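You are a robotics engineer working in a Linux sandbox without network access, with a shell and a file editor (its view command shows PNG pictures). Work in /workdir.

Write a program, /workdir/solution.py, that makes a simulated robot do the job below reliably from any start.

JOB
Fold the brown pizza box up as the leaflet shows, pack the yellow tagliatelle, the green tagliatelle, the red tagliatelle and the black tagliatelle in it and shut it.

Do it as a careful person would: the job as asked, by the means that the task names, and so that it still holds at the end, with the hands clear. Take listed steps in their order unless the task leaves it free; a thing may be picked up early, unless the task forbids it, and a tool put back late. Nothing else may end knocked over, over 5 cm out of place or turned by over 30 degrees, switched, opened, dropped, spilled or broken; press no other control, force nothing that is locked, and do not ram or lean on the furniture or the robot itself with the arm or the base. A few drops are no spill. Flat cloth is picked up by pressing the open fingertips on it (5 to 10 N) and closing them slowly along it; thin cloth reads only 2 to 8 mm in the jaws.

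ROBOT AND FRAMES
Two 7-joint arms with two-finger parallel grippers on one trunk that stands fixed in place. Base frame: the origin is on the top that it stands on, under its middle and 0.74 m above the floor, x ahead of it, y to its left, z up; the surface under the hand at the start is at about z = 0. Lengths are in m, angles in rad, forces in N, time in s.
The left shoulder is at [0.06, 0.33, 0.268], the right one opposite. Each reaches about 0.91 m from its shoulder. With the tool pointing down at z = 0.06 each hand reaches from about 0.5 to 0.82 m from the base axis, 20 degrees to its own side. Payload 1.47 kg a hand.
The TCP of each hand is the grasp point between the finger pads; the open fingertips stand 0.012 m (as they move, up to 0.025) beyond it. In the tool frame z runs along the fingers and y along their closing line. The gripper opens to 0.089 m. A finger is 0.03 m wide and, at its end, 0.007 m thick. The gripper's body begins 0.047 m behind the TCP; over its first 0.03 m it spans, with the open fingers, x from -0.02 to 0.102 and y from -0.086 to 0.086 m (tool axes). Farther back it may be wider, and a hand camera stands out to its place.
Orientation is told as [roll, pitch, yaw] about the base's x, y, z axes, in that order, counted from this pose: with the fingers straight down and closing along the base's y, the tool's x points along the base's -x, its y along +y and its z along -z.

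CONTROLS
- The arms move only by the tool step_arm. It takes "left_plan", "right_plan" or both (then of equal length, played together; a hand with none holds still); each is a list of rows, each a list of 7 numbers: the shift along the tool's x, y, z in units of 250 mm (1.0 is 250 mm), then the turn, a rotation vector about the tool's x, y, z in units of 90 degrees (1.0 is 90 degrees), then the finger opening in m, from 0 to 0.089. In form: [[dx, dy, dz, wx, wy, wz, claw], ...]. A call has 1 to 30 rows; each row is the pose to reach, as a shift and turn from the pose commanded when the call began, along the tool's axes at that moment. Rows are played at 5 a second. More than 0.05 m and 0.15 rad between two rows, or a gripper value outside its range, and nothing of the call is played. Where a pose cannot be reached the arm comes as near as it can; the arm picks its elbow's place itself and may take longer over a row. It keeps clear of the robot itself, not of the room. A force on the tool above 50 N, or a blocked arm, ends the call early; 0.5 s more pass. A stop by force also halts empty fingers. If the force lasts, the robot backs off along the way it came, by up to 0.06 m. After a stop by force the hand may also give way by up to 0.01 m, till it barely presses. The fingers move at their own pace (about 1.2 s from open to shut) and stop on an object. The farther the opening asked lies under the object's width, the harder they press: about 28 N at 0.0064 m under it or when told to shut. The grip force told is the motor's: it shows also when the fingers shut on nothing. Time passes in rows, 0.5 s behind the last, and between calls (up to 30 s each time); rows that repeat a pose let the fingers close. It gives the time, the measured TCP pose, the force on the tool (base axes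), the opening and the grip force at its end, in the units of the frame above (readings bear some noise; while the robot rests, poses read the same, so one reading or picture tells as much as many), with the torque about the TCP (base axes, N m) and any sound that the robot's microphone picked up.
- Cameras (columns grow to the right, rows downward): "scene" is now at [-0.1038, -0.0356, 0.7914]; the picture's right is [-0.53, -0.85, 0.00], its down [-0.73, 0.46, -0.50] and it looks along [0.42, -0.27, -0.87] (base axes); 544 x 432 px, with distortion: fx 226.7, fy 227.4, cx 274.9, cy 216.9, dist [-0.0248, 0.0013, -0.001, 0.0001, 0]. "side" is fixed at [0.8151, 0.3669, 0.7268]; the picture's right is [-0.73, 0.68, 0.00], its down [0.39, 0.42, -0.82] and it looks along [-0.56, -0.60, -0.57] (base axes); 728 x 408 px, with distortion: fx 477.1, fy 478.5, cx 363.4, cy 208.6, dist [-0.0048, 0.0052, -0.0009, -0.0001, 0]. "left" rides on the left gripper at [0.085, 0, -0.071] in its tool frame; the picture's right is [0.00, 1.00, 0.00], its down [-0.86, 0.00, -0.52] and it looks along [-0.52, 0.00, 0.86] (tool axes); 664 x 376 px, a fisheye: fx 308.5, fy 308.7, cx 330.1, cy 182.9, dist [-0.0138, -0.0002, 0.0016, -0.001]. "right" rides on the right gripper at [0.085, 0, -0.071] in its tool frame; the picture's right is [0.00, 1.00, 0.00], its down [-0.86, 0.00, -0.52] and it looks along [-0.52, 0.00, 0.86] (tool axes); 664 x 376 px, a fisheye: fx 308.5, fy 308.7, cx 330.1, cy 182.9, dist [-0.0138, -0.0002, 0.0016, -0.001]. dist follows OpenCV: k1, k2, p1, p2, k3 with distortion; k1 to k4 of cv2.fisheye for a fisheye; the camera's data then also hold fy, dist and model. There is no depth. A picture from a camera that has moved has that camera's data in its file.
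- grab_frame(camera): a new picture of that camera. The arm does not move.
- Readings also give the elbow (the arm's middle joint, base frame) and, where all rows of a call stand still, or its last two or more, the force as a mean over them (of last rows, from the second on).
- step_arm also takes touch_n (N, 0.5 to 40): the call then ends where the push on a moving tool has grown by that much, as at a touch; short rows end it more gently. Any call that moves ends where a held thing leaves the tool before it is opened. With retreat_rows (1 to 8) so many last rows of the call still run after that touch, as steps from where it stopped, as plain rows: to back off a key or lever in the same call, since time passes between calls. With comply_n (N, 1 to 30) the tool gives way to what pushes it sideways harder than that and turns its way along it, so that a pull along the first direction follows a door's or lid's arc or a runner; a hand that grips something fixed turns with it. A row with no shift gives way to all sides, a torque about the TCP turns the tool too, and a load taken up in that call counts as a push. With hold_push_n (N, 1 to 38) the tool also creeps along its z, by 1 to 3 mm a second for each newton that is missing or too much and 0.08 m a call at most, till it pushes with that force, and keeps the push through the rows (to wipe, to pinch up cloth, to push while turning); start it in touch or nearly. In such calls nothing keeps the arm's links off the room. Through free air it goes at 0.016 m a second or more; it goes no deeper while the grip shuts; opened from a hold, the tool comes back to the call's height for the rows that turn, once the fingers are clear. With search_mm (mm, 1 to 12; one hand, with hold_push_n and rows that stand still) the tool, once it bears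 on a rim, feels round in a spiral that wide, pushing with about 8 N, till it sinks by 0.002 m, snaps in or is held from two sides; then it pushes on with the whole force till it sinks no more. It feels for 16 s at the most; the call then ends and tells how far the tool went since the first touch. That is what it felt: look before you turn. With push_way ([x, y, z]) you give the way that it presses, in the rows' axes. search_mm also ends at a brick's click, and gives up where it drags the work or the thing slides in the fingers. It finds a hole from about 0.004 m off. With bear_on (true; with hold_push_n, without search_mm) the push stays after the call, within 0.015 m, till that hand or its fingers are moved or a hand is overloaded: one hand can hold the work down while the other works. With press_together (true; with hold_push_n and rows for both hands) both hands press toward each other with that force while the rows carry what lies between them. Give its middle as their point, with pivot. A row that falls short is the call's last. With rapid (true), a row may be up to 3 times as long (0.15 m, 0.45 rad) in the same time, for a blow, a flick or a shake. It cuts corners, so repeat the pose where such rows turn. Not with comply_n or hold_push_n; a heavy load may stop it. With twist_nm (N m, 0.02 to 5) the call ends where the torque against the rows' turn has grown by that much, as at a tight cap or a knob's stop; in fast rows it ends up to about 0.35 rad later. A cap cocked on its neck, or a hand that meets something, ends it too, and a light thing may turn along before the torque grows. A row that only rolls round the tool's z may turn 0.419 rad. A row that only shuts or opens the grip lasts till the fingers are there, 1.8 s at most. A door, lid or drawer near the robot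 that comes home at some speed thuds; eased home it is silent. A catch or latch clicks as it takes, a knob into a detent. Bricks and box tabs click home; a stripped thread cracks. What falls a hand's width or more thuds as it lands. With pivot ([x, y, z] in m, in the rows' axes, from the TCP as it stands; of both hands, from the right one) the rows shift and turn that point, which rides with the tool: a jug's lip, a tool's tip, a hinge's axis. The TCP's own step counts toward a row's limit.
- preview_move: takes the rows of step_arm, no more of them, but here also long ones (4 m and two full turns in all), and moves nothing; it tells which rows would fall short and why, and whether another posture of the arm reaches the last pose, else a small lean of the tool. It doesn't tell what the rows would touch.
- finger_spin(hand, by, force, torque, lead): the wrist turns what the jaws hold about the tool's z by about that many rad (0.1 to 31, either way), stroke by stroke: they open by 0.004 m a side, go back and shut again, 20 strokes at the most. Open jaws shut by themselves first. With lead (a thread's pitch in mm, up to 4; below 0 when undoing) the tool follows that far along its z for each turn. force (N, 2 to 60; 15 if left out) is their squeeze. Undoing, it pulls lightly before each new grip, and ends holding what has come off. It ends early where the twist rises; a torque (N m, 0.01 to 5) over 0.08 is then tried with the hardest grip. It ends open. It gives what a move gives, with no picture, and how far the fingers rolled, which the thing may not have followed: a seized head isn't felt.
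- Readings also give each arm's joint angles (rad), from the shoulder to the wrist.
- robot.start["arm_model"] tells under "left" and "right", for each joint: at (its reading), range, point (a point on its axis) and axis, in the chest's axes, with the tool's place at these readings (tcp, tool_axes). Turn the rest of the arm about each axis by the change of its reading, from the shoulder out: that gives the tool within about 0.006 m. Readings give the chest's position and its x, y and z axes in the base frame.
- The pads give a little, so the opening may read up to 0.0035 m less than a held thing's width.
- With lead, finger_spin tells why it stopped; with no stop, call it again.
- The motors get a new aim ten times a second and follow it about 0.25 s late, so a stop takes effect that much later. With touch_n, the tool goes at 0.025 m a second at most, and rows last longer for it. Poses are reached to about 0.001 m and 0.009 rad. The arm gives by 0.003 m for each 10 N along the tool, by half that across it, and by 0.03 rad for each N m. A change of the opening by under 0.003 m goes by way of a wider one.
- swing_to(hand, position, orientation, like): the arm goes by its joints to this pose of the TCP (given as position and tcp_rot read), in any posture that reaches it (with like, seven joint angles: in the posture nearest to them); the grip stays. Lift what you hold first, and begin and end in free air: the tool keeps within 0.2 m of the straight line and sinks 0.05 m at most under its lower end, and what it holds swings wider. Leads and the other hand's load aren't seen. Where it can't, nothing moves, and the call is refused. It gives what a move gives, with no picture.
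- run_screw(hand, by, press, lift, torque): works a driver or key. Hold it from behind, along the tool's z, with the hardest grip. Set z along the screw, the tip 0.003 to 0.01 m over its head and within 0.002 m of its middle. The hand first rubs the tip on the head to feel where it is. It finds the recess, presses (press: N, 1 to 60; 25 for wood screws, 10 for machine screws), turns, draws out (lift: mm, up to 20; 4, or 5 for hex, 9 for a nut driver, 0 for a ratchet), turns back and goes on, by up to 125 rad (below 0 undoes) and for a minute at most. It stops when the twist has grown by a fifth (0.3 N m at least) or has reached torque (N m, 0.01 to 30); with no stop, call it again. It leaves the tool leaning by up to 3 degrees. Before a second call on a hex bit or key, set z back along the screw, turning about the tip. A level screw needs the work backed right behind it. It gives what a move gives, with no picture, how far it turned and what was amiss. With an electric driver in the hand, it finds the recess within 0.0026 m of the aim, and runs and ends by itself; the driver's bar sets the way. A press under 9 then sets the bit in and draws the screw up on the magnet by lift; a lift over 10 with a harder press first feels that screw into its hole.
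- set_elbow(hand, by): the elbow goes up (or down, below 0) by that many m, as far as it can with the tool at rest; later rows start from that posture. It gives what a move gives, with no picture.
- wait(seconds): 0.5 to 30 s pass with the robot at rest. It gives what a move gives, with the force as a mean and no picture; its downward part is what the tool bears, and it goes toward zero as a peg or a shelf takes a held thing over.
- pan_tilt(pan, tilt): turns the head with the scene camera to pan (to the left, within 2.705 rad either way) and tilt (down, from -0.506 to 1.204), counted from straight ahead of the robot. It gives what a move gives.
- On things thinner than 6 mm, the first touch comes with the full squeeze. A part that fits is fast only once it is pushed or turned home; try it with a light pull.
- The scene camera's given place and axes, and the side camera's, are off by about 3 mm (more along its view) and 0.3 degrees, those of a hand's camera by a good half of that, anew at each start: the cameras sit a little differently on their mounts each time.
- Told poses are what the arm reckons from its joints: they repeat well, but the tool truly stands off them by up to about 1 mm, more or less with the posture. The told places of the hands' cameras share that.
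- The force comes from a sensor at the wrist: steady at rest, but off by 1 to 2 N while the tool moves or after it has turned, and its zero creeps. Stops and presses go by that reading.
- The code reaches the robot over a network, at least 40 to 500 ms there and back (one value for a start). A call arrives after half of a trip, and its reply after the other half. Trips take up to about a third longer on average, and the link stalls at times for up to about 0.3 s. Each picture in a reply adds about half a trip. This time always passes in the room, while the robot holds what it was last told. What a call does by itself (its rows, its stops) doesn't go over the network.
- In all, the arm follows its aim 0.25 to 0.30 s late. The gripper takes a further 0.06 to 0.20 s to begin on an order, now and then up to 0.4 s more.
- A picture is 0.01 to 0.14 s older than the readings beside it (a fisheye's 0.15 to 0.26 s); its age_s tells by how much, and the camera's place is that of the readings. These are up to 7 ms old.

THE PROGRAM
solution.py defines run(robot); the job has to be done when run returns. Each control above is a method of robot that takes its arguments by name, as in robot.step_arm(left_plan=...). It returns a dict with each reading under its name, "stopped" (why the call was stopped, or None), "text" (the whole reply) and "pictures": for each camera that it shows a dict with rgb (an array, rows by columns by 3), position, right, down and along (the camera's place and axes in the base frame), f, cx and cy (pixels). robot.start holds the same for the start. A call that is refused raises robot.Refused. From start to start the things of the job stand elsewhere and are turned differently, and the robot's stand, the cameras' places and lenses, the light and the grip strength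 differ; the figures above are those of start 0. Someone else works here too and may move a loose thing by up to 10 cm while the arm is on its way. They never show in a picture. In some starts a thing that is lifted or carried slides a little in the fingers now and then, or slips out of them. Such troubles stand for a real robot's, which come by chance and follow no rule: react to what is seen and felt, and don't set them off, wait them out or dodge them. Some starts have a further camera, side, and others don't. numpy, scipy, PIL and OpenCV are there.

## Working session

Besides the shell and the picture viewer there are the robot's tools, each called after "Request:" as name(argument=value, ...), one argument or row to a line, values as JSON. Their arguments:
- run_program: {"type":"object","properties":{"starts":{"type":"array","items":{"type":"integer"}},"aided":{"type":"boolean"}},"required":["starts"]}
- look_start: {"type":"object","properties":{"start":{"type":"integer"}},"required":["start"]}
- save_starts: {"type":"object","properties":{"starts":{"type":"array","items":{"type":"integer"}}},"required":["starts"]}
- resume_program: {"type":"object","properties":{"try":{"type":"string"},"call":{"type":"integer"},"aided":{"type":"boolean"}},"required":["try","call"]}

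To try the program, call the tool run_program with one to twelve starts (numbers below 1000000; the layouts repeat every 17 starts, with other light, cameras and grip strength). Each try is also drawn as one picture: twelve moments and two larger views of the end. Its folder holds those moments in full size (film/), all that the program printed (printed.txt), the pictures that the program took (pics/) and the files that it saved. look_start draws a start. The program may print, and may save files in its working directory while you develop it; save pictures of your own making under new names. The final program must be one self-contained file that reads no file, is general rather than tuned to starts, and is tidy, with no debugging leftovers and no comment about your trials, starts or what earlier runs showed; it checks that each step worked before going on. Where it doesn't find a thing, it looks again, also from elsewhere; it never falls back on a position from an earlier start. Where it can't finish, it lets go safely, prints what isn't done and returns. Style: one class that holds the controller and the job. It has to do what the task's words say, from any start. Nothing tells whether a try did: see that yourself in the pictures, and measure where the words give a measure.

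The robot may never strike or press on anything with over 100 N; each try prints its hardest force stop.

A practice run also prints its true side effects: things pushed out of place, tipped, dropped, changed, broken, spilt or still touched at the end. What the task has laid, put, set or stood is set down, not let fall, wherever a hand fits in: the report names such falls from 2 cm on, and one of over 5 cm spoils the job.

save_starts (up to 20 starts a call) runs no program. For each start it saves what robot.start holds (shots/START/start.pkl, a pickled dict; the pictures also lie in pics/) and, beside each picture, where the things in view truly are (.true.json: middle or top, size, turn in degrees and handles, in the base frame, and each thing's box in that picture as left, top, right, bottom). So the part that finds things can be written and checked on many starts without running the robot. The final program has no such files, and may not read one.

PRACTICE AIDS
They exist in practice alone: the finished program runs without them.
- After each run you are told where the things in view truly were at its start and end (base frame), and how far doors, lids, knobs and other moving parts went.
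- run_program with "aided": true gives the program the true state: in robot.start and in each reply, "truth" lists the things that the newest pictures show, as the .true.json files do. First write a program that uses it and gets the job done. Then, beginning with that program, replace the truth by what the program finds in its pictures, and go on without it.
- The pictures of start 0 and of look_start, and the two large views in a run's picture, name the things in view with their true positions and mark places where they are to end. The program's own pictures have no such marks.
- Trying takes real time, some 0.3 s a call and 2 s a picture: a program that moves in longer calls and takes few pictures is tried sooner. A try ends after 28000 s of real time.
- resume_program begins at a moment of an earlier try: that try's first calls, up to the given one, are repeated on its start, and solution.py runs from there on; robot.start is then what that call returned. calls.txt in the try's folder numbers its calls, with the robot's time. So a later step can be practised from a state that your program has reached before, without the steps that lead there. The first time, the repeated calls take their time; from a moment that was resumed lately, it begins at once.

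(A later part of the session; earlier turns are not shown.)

Request:
resume_program(
  try="015_start11",
  call=35,
  aided=true,
)

```text
start 11: the program ran to its end; ended at 116 s after 46 calls; force stops 0; side effects: tasting box is still touched; picture: runs/017_start11/film.png
truly, at the start (base frame, m): brown pizza box middle [0.186, -0.144, 0.002], turned -5.0 degrees; yellow tagliatelle middle [0.438, -0.37, 0.014], turned 73.0 degrees; brown pizza box inside top [0.187, -0.142, 0.003], turned -5.0 degrees; green tagliatelle middle [0.507, -0.524, 0.014], turned 41.0 degrees; red tagliatelle middle [0.183, -0.459, 0.026], turned -167.0 degrees; black tagliatelle middle [0.217, -0.54, 0.026], turned -127.0 degrees; leaflet middle [0.467, -0.085, 0.133], turned -88.0 degrees; brown pizza box right back ear middle [0.315, -0.032, 0.002], turned to 0.0 degrees (shut 90.0, open 0.0); brown pizza box right lid wing middle [0.316, 0.09, 0.002], turned to 0.0 degrees (shut 90.0, open 0.0); brown pizza box right side middle [0.304, -0.154, 0.002], turned to 0.0 degrees (shut 90.0, open 0.0); brown pizza box back wall middle [0.198, -0.021, 0.002], turned to -0.0 degrees (shut 90.0, open 0.0); brown pizza box lid middle [0.209, 0.097, 0.002], turned to 0.0 degrees (shut 90.0, open 0.0); pasta board middle [0.154, -0.519, 0.006], turned -67.0 degrees; brown pizza box right front ear middle [0.293, -0.276, 0.002], turned to -0.0 degrees (shut 90.0, open 0.0); brown pizza box lid flap middle [0.219, 0.21, 0.002], turned to 0.0 degrees (shut 90.0, open 0.0)
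truly, at the end (base frame, m): brown pizza box middle [0.192, -0.139, 0.002], turned -11.0 degrees; yellow tagliatelle middle [0.438, -0.37, 0.014], turned 73.0 degrees; brown pizza box inside top [0.192, -0.137, 0.003], turned -11.0 degrees; green tagliatelle middle [0.507, -0.524, 0.014], turned 41.0 degrees; red tagliatelle middle [0.183, -0.459, 0.026], turned -167.0 degrees; black tagliatelle middle [0.217, -0.54, 0.026], turned -127.0 degrees; brown pizza box left side middle [0.076, -0.117, 0.002], turned to -0.0 degrees (shut 90.0, open 0.0); brown pizza box front wall middle [0.168, -0.26, 0.002], turned to 0.3 degrees (shut 90.0, open 0.0); brown pizza box right front ear middle [0.284, -0.282, 0.006], turned to -0.0 degrees (shut 90.0, open 0.0); brown pizza box right side middle [0.308, -0.161, 0.006], turned to 8.9 degrees (shut 90.0, open 0.0); brown pizza box wall top middle [0.163, -0.289, 0.002], turned to 0.4 degrees (shut 90.0, open 0.0); brown pizza box inner wall middle [0.157, -0.318, 0.002], turned to 0.4 degrees (shut 90.0, open 0.0); brown pizza box left front ear middle [0.053, -0.237, 0.002], turned to 0.2 degrees (shut 90.0, open 0.0); brown pizza box left back ear middle [0.099, 0.004, 0.002], turned to 1.0 degrees (shut 90.0, open 0.0); brown pizza box back wall middle [0.215, -0.018, 0.002], turned to 0.0 degrees (shut 90.0, open 0.0); brown pizza box right back ear middle [0.331, -0.041, 0.006], turned to 1.1 degrees (shut 90.0, open 0.0)
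truly, parts that move: brown pizza box right back ear turns from 90 (shut) to 0 (open) degrees: 0 at the start, 0 to 1.1 on the way, 1.1 at the end; brown pizza box right lid wing turns from 90 (shut) to 0 (open) degrees: 0 at the start, 0 to 0 on the way, 0 at the end; brown pizza box right side turns from 90 (shut) to 0 (open) degrees: 0 at the start, 0 to 8.9 on the way, 8.9 at the end; brown pizza box back wall turns from 90 (shut) to 0 (open) degrees: -0 at the start, -0 to -0 on the way, 0 at the end; brown pizza box lid turns from 90 (shut) to 0 (open) degrees: 0 at the start, 0 to 0 on the way, 0 at the end; brown pizza box right front ear turns from 90 (shut) to 0 (open) degrees: -0 at the start, -0 to -0 on the way, -0 at the end; brown pizza box lid flap turns from 90 (shut) to 0 (open) degrees: 0 at the start, 0 to 0 on the way, 0 at the end; brown pizza box front wall turns from 90 (shut) to 0 (open) degrees: 0.3 at the start, 0.3 to 0.3 on the way, 0.3 at the end
52 TRUTH begin [ 0.181 -0.143 -6.595] z 0.002 tilt 0 RS=9  (1s)
pad 7 58.8 f0 [0.2 1.2 3.3] 0.8 F [0.3 0.  0.1] H [ 0.  -0.9 26.8] u -10.5 z 17.5 ANGLE -0.0 [ 0.184 -0.142 -7.736]
   released -0.0
pad 5 68.1 f0 [0.6 1.5 3. ] 0.4 F [0.2 0.  0. ] H [ 0.6 -1.1 26. ] u -12.3 z 17.5 ANGLE 0.4 [ 0.185 -0.142 -8.175]
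   released 0.4
pad 10 77.5 f0 [0.5 1.3 3.2] 0.2 F [ 0.1 -0.7  0.3] H [ 3.5 -3.4 24.9] u -11.2 z 17.1 ANGLE -0.0 [ 0.189 -0.141 -9.395]
   released -0.0
[-0.987  0.163 -0.   ] [ 0.414  0.476  1.262  2.281 -0.649  0.813 -1.194]
narrow 7 93.1 f0 [0.5 2.1 3.8] 0.4 F [ 0.   0.2 -0.2] H [ 3.9 -1.7 23.6] u -9.2 z 17.6 ANGLE 0.2 [ 0.189 -0.14  -9.74 ]
   released 0.2
narrow 5 102.7 f0 [0.2 1.3 2.1] 0.5 F [-0.1  0.1  0. ] H [ 3.9 -1.1 23.7] u -9.6 z 17.6 ANGLE 0.3 [  0.19   -0.14  -10.074]
   released 0.3
narrow 10 112.1 f0 [0.  1.5 3.3] 0.6 F [-8.7  3.8 -2.2] H [ 5.  -1.6 22.9] u -4.2 z 14.9 ANGLE 13.8 [  0.192  -0.139 -10.786]
   released -0.0
```

```bash
cd /workdir; ls; ls src dev; wc -l src/*.py dev/*.py; cat src/a_head.py
```

```text
comp.txt
dev
pics
runs
shots
solution.py
src
start0
dev:
aid.py
e1.py
e2.py
e3.py
e4.py
e5.py
e6.py
e7.py
fake.py
fitc.py
kin.py
last.sh
lib0.py
mk.sh
model.py
mont.py
ov.py
vis.py
x1.py
x2.py
x3.py

src:
a_head.py
b_kin.py
c_core.py
d_act.py
  183 src/a_head.py
   74 src/b_kin.py
  231 src/c_core.py
  171 src/d_act.py
   40 dev/aid.py
   15 dev/e1.py
   23 dev/e2.py
   31 dev/e3.py
   25 dev/e4.py
   19 dev/e5.py
   35 dev/e6.py
    8 dev/e7.py
   25 dev/fake.py
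   17 dev/fitc.py
   64 dev/kin.py
   79 dev/lib0.py
    1 dev/model.py
   14 dev/mont.py
   20 dev/ov.py
   34 dev/vis.py
    6 dev/x1.py
   20 dev/x2.py
   28 dev/x3.py
 1163 total
"""Folds a pizza box from its flat blank, packs four pasta nests in it and shuts it."""
import itertools

import cv2
import numpy as np
from scipy.spatial.transform import Rotation

HANDS = ("left", "right")
OTHER = {"left": "right", "right": "left"}
X, Y, Z = np.eye(3)
TOOL_DOWN = np.diag([-1.0, 1.0, -1.0])
WIDE = 0.0888
CARD = 0.003
HOLD_FORCE = 32
LEAFLET = (0.42, 0.193, 0.265)
LEAFLET_LEAN = np.radians(30)


def mirrored(points):
    return [(-x, y) for x, y in reversed(points)]


def symmetric(points):
    return points + mirrored(points)


def blank_panels():
    """The blank, lying flat: name -> (parent, point on the crease, way outward, outline).

    The box frame has its origin under the middle of the base, y toward the lid and z up.
    """
    side = [(91.6, -93.2), (144.6, -93.2), (144.6, 93.2), (91.6, 93.2)]
    back_ear = [(94, 93.2), (142, 93.2), (142, 139), (129, 152), (94, 152)]
    front_ear = [(x, -y) for x, y in reversed(back_ear)]
    wing = [(86.9, 155), (103, 159), (117, 170), (127, 187), (131, 205), (131, 306), (86.9, 324)]
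    inner = [(33, -206), (33, -209), (68, -209), (68, -206), (87, -206), (87, -156.7)]
    panels = {
        "base": (None, (0, 0), X, symmetric([(91.6, -96.5), (91.6, 96.5)])),
        "front wall": ("base", (0, -96.5), -Y, symmetric([(91.6, -150.1), (91.6, -96.5)])),
        "wall top": ("front wall", (0, -150.1), -Y, symmetric([(87, -156.7), (87, -150.1)])),
        "inner wall": ("wall top", (0, -156.7), -Y, symmetric(inner)),
        "back wall": ("base", (0, 96.5), Y, symmetric([(91.6, 96.5), (91.6, 149.7)])),
        "lid": ("back wall", (0, 149.7), Y, symmetric([(86.9, 149.7), (86.9, 333)])),
        "lid flap": ("lid", (0, 333), Y, symmetric([(82, 333), (70, 377)])),
    }
    for name, sign, flip in (("right", 1, list), ("left", -1, mirrored)):
        panels[name + " side"] = ("base", (sign * 91.6, 0), sign * X, flip(side))
        panels[name + " front ear"] = (name + " side", (sign * 118, -93.2), -Y, flip(front_ear))
        panels[name + " back ear"] = (name + " side", (sign * 118, 93.2), Y, flip(back_ear))
        panels[name + " lid wing"] = ("lid", (sign * 86.9, 255), sign * X, flip(wing))

    def metres(points):
        points = np.array(points, float) / 1000
        return np.concatenate([points, np.full(points.shape[:-1] + (1,), CARD / 2)], -1)

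    return {name: (parent, metres(crease), out, metres(outline))
            for name, (parent, crease, out, outline) in panels.items()}


PANELS = blank_panels()

# The robot's fixed parts as capsules: both ends and the radius.
TRUNK = [((0, 0, 0), (0, 0, 0.01), 0.055), ((-0.08, 0, 0.08), (0.06, 0, 0.08), 0.03),
         ((0, 0, 0.1), (-0.1, 0, 0.75), 0.028), ((-0.1, -0.03, 0.78), (-0.1, 0.03, 0.78), 0.07)]


def unit(v):
    v = np.asarray(v, float)
    return v / np.linalg.norm(v, axis=-1, keepdims=True)


def dot(a, b):
    return np.sum(a * b, -1)


def apply(rot, v):
    return (rot @ np.asarray(v, float)[..., None])[..., 0]


def inverse(rot):
    return np.swapaxes(rot, -1, -2)


def wrap(angle):
    return (angle + np.pi) % (2 * np.pi) - np.pi


def turn(axis, angle):
    """Rotation matrices about unit axes; both arguments broadcast."""
    angle = np.asarray(angle, float)[..., None, None]
    cross = np.cross(np.asarray(axis, float)[..., None, :], -np.eye(3))
    return np.eye(3) + np.sin(angle) * cross + (1 - np.cos(angle)) * (cross @ cross)


def angle_about(axis, a, b):
    return np.arctan2(dot(axis, np.cross(a, b)), dot(a, b) - dot(a, axis) * dot(b, axis))


def turns_meeting(axis, v, w, value):
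    """Both angles t for which turn(axis, t) @ v has the given dot product with w (nan if none)."""
    along = dot(axis, v) * dot(axis, w)
    a, b = dot(v, w) - along, dot(np.cross(axis, v), w)
    with np.errstate(invalid="ignore", divide="ignore"):
        spread = np.arccos((value - along) / np.hypot(a, b))
    return np.arctan2(b, a) + np.stack([spread, -spread])


def upright(closing):
    """The tool's axes with the fingers straight down and closing along the given way."""
    return np.column_stack([np.cross(closing, -Z), closing, -Z])


def fingertip(gap):
    """How far the fingertips stand beyond the TCP at this opening."""
    return np.interp(gap, [0, 0.02, 0.04, 0.06, 0.075, 0.089], [0.0242, 0.025, 0.0239, 0.0208, 0.017, 0.012])


def tip_pose(point, rot, gap, finger=0):
    """The pose (TCP, axes, opening) that puts a fingertip's pad side, or the middle of both, at a point."""
    return np.asarray(point, float) - rot @ [0, finger * gap / 2, fingertip(gap)], rot, gap


def raised(pose, by):
    return pose[0] + by * Z, pose[1], pose[2]


def placed(place, pose):
    """A pose given in the box frame, for the box at place (x, y, yaw)."""
    rot = turn(Z, place[2])
    return rot @ pose[0] + [place[0], place[1], 0], rot @ pose[1], pose[2]


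def between(poses, step, turn_step):
    """The poses that follow the first one, filled in so that no step is longer than given."""
    out = []
    for (p0, r0, _), (p1, r1, gap) in zip(poses, poses[1:]):
        spin = Rotation.from_matrix(r0.T @ r1).as_rotvec()
        count = max(1, int(np.ceil(max(np.linalg.norm(p1 - p0) / step, np.linalg.norm(spin) / turn_step) - 1e-6)))
        for share in np.arange(1, count + 1) / count:
            out.append((p0 + (p1 - p0) * share, r0 @ Rotation.from_rotvec(spin * share).as_matrix(), gap))
    return out


def panel_frames(place, folds):
    """Each panel's rotation and shift from the flat blank to the base frame."""
    frames = {}
    for name, (parent, crease, out, _) in PANELS.items():
        if parent is None:
            frames[name] = turn(Z, place[2]), np.array([place[0], place[1], 0.0])
        else:
            rot, shift = frames[parent]
            bend = turn(np.cross(out, Z), np.radians(folds.get(name, 0.0)))
            frames[name] = rot @ bend, shift + rot @ (crease - bend @ crease)
    return frames


def capsule_distance(points, a, b):
    a, span = np.asarray(a, float), np.subtract(b, a)
    share = np.clip((points - a) @ span / (span @ span), 0, 1)
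    return np.linalg.norm(points - a - share[..., None] * span, axis=-1)


def crowding(gap):
    """The cost of passing something at this distance."""
    return 2.0 * (np.maximum(0, 0.03 - gap) / 0.03) ** 2


def hand_balls(p, rot, gap):
    """Centres of the balls that cover a hand; their radii are HAND_RADII."""
    gap = np.broadcast_to(gap, p.shape[:-1])[..., None, None]
    local = HAND_BALLS[:, :3] + gap * HAND_BALLS[:, 3:6]
    return p[..., None, :] + local @ inverse(rot)


# Balls over a hand, in the tool frame: centre, its shift for each metre of opening, radius.
HAND_BALLS = np.array(
    [(0, s * 0.002, 0.010, 0, s * 0.5, -0.12, 0.014) for s in (1, -1)]
    + [(0, s * 0.008, -0.018, 0, s * 0.5, -0.12, 0.019) for s in (1, -1)]
    + [(0, s * 0.034, -0.052, 0, s * 0.37, -0.08, 0.021) for s in (1, -1)]
    + [(0, s * 0.022, -0.082, 0, 0, 0, 0.037) for s in (1, -1)]
    + [(0, 0, z, 0, 0, 0, 0.046) for z in (-0.12, -0.16, -0.2)]
    + [(0.089, 0, -0.08, 0, 0, 0, 0.026), (0.055, 0, -0.1, 0, 0, 0, 0.018)])
HAND_RADII = HAND_BALLS[:, 6]
```

```bash
cd /workdir; cat src/b_kin.py src/c_core.py
```

```text
def read_arm(start, hand):
    """An arm's joint axes at its first posture, and balls that cover its links."""
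    model, chest = start["arm_model"][hand], np.array(start["chest position"])
    point, axis = np.array(model["point"]) + chest, unit(model["axis"])
    shoulder, upper, elbow, wrist = point[0], point[2], point[3], point[4]
    forearm = wrist + axis[4] * dot(elbow - wrist, axis[4])
    flange = point[6] + axis[6] * dot(wrist - point[6], axis[6])
    balls = [(0, shoulder + s * 0.045 * axis[1], 0.055) for s in (1, -1)]
    balls += [(2, shoulder + (upper - shoulder) * s, 0.064) for s in (0.3, 0.5, 0.7, 0.9)]
    balls += [(3, elbow + s * 0.04 * axis[3], 0.056) for s in (1, -1)]
    balls += [(3, forearm + (wrist - forearm) * s, 0.055) for s in (0.1, 0.28, 0.46, 0.64, 0.82)]
    balls += [(4, wrist + s * 0.035 * axis[5], 0.046) for s in (1, -1)] + [(5, flange, 0.048)]
    u, _, v = np.linalg.svd(np.array(model["tool_axes"]).T)
    link, centre, radius = (np.array(column) for column in zip(*balls))
    return {"at": np.array(model["at"]), "range": np.array(model["range"]), "point": point, "axis": axis,
            "tcp": np.array(model["tcp"]) + chest, "rot": u @ v, "link": link, "centre": centre,
            "radius": np.r_[radius, HAND_RADII]}


def forward(arm, q):
    """The TCP, the tool's axes, the links' balls and the Jacobian at joint angles q."""
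    rot, shift, balls, axes, points = np.eye(3), np.zeros(3), [], [], []
    for j in range(7):
        step = turn(arm["axis"][j], q[..., j] - arm["at"][j])
        shift = shift + apply(rot, arm["point"][j] - step @ arm["point"][j])
        rot = rot @ step
        axes.append(rot @ arm["axis"][j])
        points.append(rot @ arm["point"][j] + shift)
        balls.append(arm["centre"][arm["link"] == j] @ inverse(rot) + shift[..., None, :])
    tcp, axes = rot @ arm["tcp"] + shift, np.stack(axes, -2)
    lever = np.cross(axes, tcp[..., None, :] - np.stack(points, -2))
    return tcp, rot @ arm["rot"], np.concatenate(balls, -2), inverse(np.concatenate([lever, axes], -1))


def backward(arm, p, rot, last):
    """The four postures that reach a pose with the last joint at a given angle (nan where there is none)."""
    a, shoulder, elbow, wrist = arm["axis"], arm["point"][0], arm["point"][3], arm["point"][4]
    r7 = rot @ arm["rot"].T
    r6 = r7 @ turn(a[6], arm["at"][6] - last)
    reach = p + r7 @ (arm["point"][6] - arm["tcp"]) + r6 @ (wrist - arm["point"][6]) - shoulder
    fore, upper = wrist - elbow, elbow - shoulder
    d4 = turns_meeting(a[3], fore, upper, (dot(reach, reach) - fore @ fore - upper @ upper) / 2)[0]
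    r4 = turn(a[3], d4)
    aimed = turn(unit(unit(reach) + unit(upper + r4 @ fore)), np.pi)
    r3 = turn(unit(reach), turns_meeting(unit(reach), aimed @ r4 @ a[4], r6 @ a[5], 0.0)) @ aimed
    d2 = turns_meeting(a[1], a[2], a[0], (r3 @ a[2]) @ a[0])
    r2 = turn(a[1], d2)
    d1 = angle_about(a[0], r2 @ a[2], r3 @ a[2])
    d3 = angle_about(a[2], a[1], inverse(turn(a[0], d1) @ r2) @ r3 @ a[1])
    rest = inverse(r3 @ r4) @ r6
    d5, d6 = angle_about(a[4], a[5], rest @ a[5]), -angle_about(a[5], a[4], inverse(rest) @ a[4])
    q = np.stack(np.broadcast_arrays(d1, d2, d3, d4, d5, d6, last - arm["at"][6]), -1) + arm["at"]
    middle = arm["range"].mean(1)
    return (wrap(q - middle) + middle).reshape(4, *q.shape[2:])


def follow(arm, q, p, rot):
    """The posture in which the arm arrives at a nearby pose, moving its joints as little as it can."""
    for _ in range(3):
        tcp, now, _, jacobian = forward(arm, q)
        error = np.concatenate([p - tcp, Rotation.from_matrix(rot @ inverse(now)).as_rotvec()], -1)
        square = jacobian @ inverse(jacobian) + 1e-5 * np.eye(6)
        q = q + np.clip(apply(inverse(jacobian), np.linalg.solve(square, error[..., None])[..., 0]), -0.6, 0.6)
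    return q


def gaps_between(a, a_radii, b, b_radii):
    """The least gap between each set of balls in a (n, balls, 3) and each in b (m, balls, 3)."""
    flat_a, flat_b = a.reshape(-1, 3).astype("f4"), b.reshape(-1, 3).astype("f4")
    square = dot(flat_a, flat_a)[:, None] + dot(flat_b, flat_b) - 2 * flat_a @ flat_b.T
    gap = np.sqrt(np.maximum(square, 0)).reshape(len(a), -1, len(b), b.shape[1]) - b_radii.astype("f4")
    return (gap.min(3) - a_radii[:, None]).min(1)


class PizzaBoxJob:
    """Drives both arms: plans their postures, looks, folds the box, packs it and shuts it."""

    def __init__(self, robot):
        self.robot = robot
        self.now = robot.start
        self.arms = {hand: read_arm(robot.start, hand) for hand in HANDS}
        self.aim = {hand: self.pose(hand) for hand in HANDS}
        self.place = None
        self.folds = {}
        self.leaflet = None
        self.left_limit = 0.49
        self.vias = {}
        self.heard = ""

    # ---- readings and plain moves ----

    def pose(self, hand):
        rot = Rotation.from_euler("xyz", self.now[hand + "_tcp_rot"]).as_matrix() @ TOOL_DOWN
        return np.array(self.now[hand + "_position"]), rot, float(np.clip(self.now[hand + "_opening"], 0, WIDE))

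    def joints(self, hand):
        return np.array(self.now[hand + "_joint angles"])

    def force(self, hand):
        return np.array(self.now[hand + "_contact_force"])

    def move(self, hand, poses, step=0.04, turn_step=0.14, **options):
        """Plays a path of poses with one hand; tells whether it ran to its end."""
        path = between([self.aim[hand], *poses], step, turn_step)
        for first in range(0, len(path), 30):
            p0, r0, _ = self.aim[hand]
            part = path[first:first + 30]
            rows = [[*(r0.T @ (p - p0) / 0.25).tolist(),
                     *(Rotation.from_matrix(r0.T @ rot).as_rotvec() / (np.pi / 2)).tolist(), float(gap)]
                    for p, rot, gap in part]
            self.now = self.robot.step_arm(**{hand + "_plan": rows}, **options)
            self.heard += self.now["text"]
            self.aim[hand] = part[-1]
            if self.now["stopped"] or "out of reach" in self.now["text"]:
                self.aim[hand] = (*self.pose(hand)[:2], part[-1][2])
                return False
        return True

    def grip(self, hand, gap):
        return self.move(hand, [(*self.aim[hand][:2], gap)])

    def swing(self, hand, q):
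        p, rot = forward(self.arms[hand], q)[:2]
        angles = Rotation.from_matrix(rot @ TOOL_DOWN).as_euler("xyz")
        self.now = self.robot.swing_to(hand=hand, position=p.tolist(), orientation=angles.tolist(), like=q.tolist())
        self.aim[hand] = (*(self.pose(hand)[:2] if self.now["stopped"] else (p, rot)), self.aim[hand][2])
        return not self.now["stopped"]

    # ---- keeping clear ----

    def balls(self, hand, q, gap):
        p, rot, links, _ = forward(self.arms[hand], q)
        return np.concatenate([links, hand_balls(p, rot, gap)], -2)

    def leaflet_distance(self, points):
        x, y, yaw = self.leaflet
        across, deep, high = np.moveaxis((points - [x, y, 0]) @ turn(Z, yaw), -1, 0)
        deep = deep + LEAFLET[1] / 2
        face = high * np.sin(LEAFLET_LEAN) - deep * np.cos(LEAFLET_LEAN)
        out = np.stack([np.abs(across) - LEAFLET[0] / 2, np.maximum(face, -deep),
                        np.maximum(high - LEAFLET[2], deep - LEAFLET[1])])
        return np.maximum(np.linalg.norm(np.maximum(out[:2], 0), axis=0) + np.minimum(out[:2].max(0), 0), out[2])

    def room_gap(self, points, radii):
        """The gap from each set of balls to the leaflet, the camera mast and the arms' columns."""
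        distance = self.leaflet_distance(points)
        for a, b, radius in TRUNK:
            distance = np.minimum(distance, capsule_distance(points, a, b) - radius)
        for arm in self.arms.values():
            shoulder = arm["point"][0]
            distance = np.minimum(distance, capsule_distance(points, shoulder * [1, 1, 0], shoulder) - 0.058)
        return (np.minimum(distance, self.left_limit - points[..., 1]) - radii).min(-1)

    def arm_gap(self, hand, balls):
        """The gap from an arm to the room, the table and its own upper parts."""
        radii = self.arms[hand]["radius"]
        gap = self.room_gap(balls[..., 4:, :], radii[4:])
        gap = np.minimum(gap, self.left_limit - (balls[..., 2:4, 1] + radii[2:4]).max(-1))
        inner = np.linalg.norm(balls[..., :5, None, :] - balls[..., None, 13:, :], axis=-1)
        return np.minimum(gap, (inner - radii[:5, None] - radii[13:]).min((-1, -2)) + 0.015)

    def box_gap(self, points, radii, place=None):
        """The gap from each set of balls to the table and to the panels that stand up."""
        distance = points[..., 2]
        for name, (rot, shift) in panel_frames(self.place if place is None else place, self.folds).items():
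            outline = PANELS[name][3]
            if (outline @ rot.T + shift)[:, 2].max() > 0.015:
                local = (points - shift) @ rot
                outside = local - np.clip(local, outline.min(0), outline.max(0))
                distance = np.minimum(distance, np.linalg.norm(outside, axis=-1))
        return (distance - radii).min(-1)

    def postures(self, hand, strokes, keep=40, handicap=0.0):
        """The best ways for an arm to play any one of several paths.

        Gives their costs, which path each plays, its first posture and the balls that it sweeps.
        """
        arm = self.arms[hand]
        keys = np.unique(np.linspace(0, len(strokes[0]) - 1, 7).round().astype(int))
        p, rot, gap = (np.array([[stroke[k][i] for k in keys] for stroke in strokes]) for i in range(3))
        able = np.flatnonzero(self.room_gap(hand_balls(p, rot, gap), HAND_RADII).min(1) > 0)
        q = backward(arm, p[able, 0, None], rot[able, 0, None], np.linspace(-2.85, 2.85, 20))
        which = np.broadcast_to(able[:, None], q.shape[:-1]).ravel()
        q = q.reshape(-1, 7)
        good = (self.joint_room(hand, q) > 0.1) & (np.abs(q[:, 1]) < 1.25) & (np.abs(q[:, 2]) < 1.9)
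        which, path = which[good], [q[good]]
        if not len(which):
            return []
        for k in range(1, len(keys)):
            path.append(follow(arm, path[-1], p[which, k], rot[which, k]))
        path = np.stack(path, 1)
        tcp, axes, links, _ = forward(arm, path)
        balls = np.concatenate([links, hand_balls(tcp, axes, gap[which])], -2)
        clear, room = self.arm_gap(hand, balls).min(1), self.joint_room(hand, path).min(1)
        good = (clear > 0) & (room > 0.08) & (np.linalg.norm(tcp - p[which], axis=-1).max(1) < 0.002)
        cost = (crowding(clear) + 4 * np.maximum(0, 0.25 - room) + 0.15 * np.abs(np.diff(path, axis=1)).max(2).sum(1)
                + 0.15 * np.abs(path[:, 0] - self.joints(hand)).max(1) + 0.3 * np.abs(np.sin(path[:, :, 4])).mean(1)
                + 0.8 * (np.cos(path[:, 0, 4]) < 0) + 0.15 * path[:, 0, 2] ** 2 + np.broadcast_to(handicap, len(strokes))[which])
        order = np.flatnonzero(good)[np.argsort(cost[good])]
        rank = np.array([np.sum(which[order[:i]] == which[k]) for i, k in enumerate(order)], int)
        order = order[np.argsort(cost[order] + 0.15 * rank)][:keep]
        return [(cost[k], which[k], path[k, 0], balls[k].reshape(-1, 3)) for k in order]

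    def joint_room(self, hand, q):
        low, high = self.arms[hand]["range"].T
        return np.minimum(q - low, high - q).min(-1)

    def pair_gaps(self, hand, ways, other_ways):
        a, b = (np.array([way[3] for way in group]) for group in (ways, other_ways))
        a_radii, b_radii = (np.resize(self.arms[h]["radius"], balls.shape[1]) for h, balls in ((hand, a), (OTHER[hand], b)))
        return gaps_between(a, a_radii, b, b_radii)

    def swing_gap(self, hand, start, end, other):
        """The least gap along joint swings from start to end while the other arm stands at other."""
        start, end = np.broadcast_arrays(np.atleast_2d(start), np.atleast_2d(end))
        share = np.linspace(0, 1, 16)[:, None]
        balls = self.balls(hand, start[:, None] + (end - start)[:, None] * share, self.aim[hand][2])
        radii, others = self.arms[hand]["radius"], self.balls(OTHER[hand], other, self.aim[OTHER[hand]][2])
        gap = np.minimum(self.arm_gap(hand, balls), self.box_gap(balls, radii) - 0.005)
        apart = gaps_between(balls.reshape(-1, len(radii), 3), radii, others[None], self.arms[OTHER[hand]]["radius"])
        gap = np.minimum(gap, apart.reshape(gap.shape))
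        tcp = forward(self.arms[hand], start[:, None] + (end - start)[:, None] * share)[0]
        stray = np.linalg.norm(tcp - tcp[:, :1] - (tcp[:, -1:] - tcp[:, :1]) * share, axis=-1).max(1)
        sink = np.minimum(tcp[:, 0, 2], tcp[:, -1, 2]) - tcp[..., 2].min(1)
        allowed = np.minimum(0.012, np.minimum(gap[:, :1], gap[:, -1:]) - 0.002)
        return np.where((stray < 0.18) & (sink < 0.04), (gap - allowed).min(1), -1.0)

    def via_postures(self, hand):
        """Postures in free air that a swing may pass through, or that an arm may wait in."""
        if hand not in self.vias:
            shoulder, rng = self.arms[hand]["point"][0], np.random.default_rng(1)
            inward, strokes = -np.sign(shoulder[1]), []
            for _ in range(110):
                reach, bearing = rng.uniform(0.2, 0.45), inward * rng.uniform(-0.6, 1.3)
                point = shoulder * [1, 1, 0] + [reach * np.cos(bearing), reach * np.sin(bearing), rng.uniform(0.12, 0.36)]
                strokes.append([(point, turn(Z, rng.uniform(-np.pi, np.pi)) @ TOOL_DOWN, WIDE)])
            ways = self.postures(hand, strokes, keep=10000)
            q = np.array([way[2] for way in ways])
            q = q[self.arm_gap(hand, self.balls(hand, q, WIDE)) > 0.014]
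            chosen, apart = [], np.full(len(q), np.inf)
            for _ in range(160):
                chosen.append(np.argmax(apart * np.linspace(1, 0.4, len(q))))
                apart = np.minimum(apart, np.linalg.norm(q - q[chosen[-1]], axis=1))
            self.vias[hand] = q[chosen]
        return self.vias[hand]

    def route(self, hand, start, end, other):
        """The postures to swing through from start to end, or None."""
        if np.abs(end - start).max() < 0.01:
            return []
        if self.swing_gap(hand, start, end, other)[0] >= 0:
            return [end]
        vias = self.via_postures(hand)
        out, home = self.swing_gap(hand, start, vias, other) >= 0, self.swing_gap(hand, vias, end, other) >= 0
        length = np.abs(vias - start).max(1), np.abs(vias - end).max(1)
        if np.any(out & home):
            return [vias[np.argmin(np.where(out & home, length[0] + length[1], np.inf))], end]
        for first in np.flatnonzero(out)[np.argsort(length[0][out])][:8]:
            if home.any():
                linked = self.swing_gap(hand, vias[first], vias[home], other) >= 0
                total = np.abs(vias[home] - vias[first]).max(1) + length[1][home]
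                if linked.any():
                    return [vias[first], vias[home][np.argmin(np.where(linked, total, np.inf))], end]
        return None

    def waiting_postures(self, hand, swept):
        """Postures, nearest first, in which an arm is clear of the balls that the other one sweeps."""
        q = np.vstack([self.joints(hand), self.via_postures(hand)])
        balls, radii = self.balls(hand, q, self.aim[hand][2]), self.arms[hand]["radius"]
        gap = gaps_between(balls, radii, swept[None], np.resize(self.arms[OTHER[hand]]["radius"], len(swept)))[:, 0]
        gap[1:] = np.minimum(gap[1:], self.box_gap(balls[1:], radii))
        cost = np.abs(q - q[0]).max(1) - 12 * np.minimum(gap, 0.1) + 2 * (np.arange(len(q)) > 0)
        return q[gap > 0.02][np.argsort(cost[gap > 0.02])]

    def schedule(self, goals):
        """An order of swings that takes the arms to their goal postures, or None."""
        start = {hand: self.joints(hand) for hand in HANDS}
        orders = [[(a, goals[a]), (OTHER[a], goals[OTHER[a]])] for a in goals]
        best = None
        for attempt in range(2):
            for order in orders:
                at, swings, length = dict(start), [], 0.0
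                for hand, q in order:
                    route = self.route(hand, at[hand], q, at[OTHER[hand]])
                    if route is None:
                        break
                    for via in route:
                        swings.append((hand, via))
                        length, at[hand] = length + 1 + np.abs(via - at[hand]).max(), via
                else:
                    if best is None or length < best[0]:
                        best = length, swings
                    if attempt or len(swings) <= 2:
                        return best[1]
            if best:
                return best[1]
            orders = []
            for hand in HANDS:
                other = OTHER[hand]
                sweep = np.linspace(start[other], goals[other], 6)
                for q in self.waiting_postures(hand, self.balls(other, sweep, WIDE).reshape(-1, 3))[:3]:
                    orders.append([(hand, q), (other, goals[other]), (hand, goals[hand])])
        return None
```

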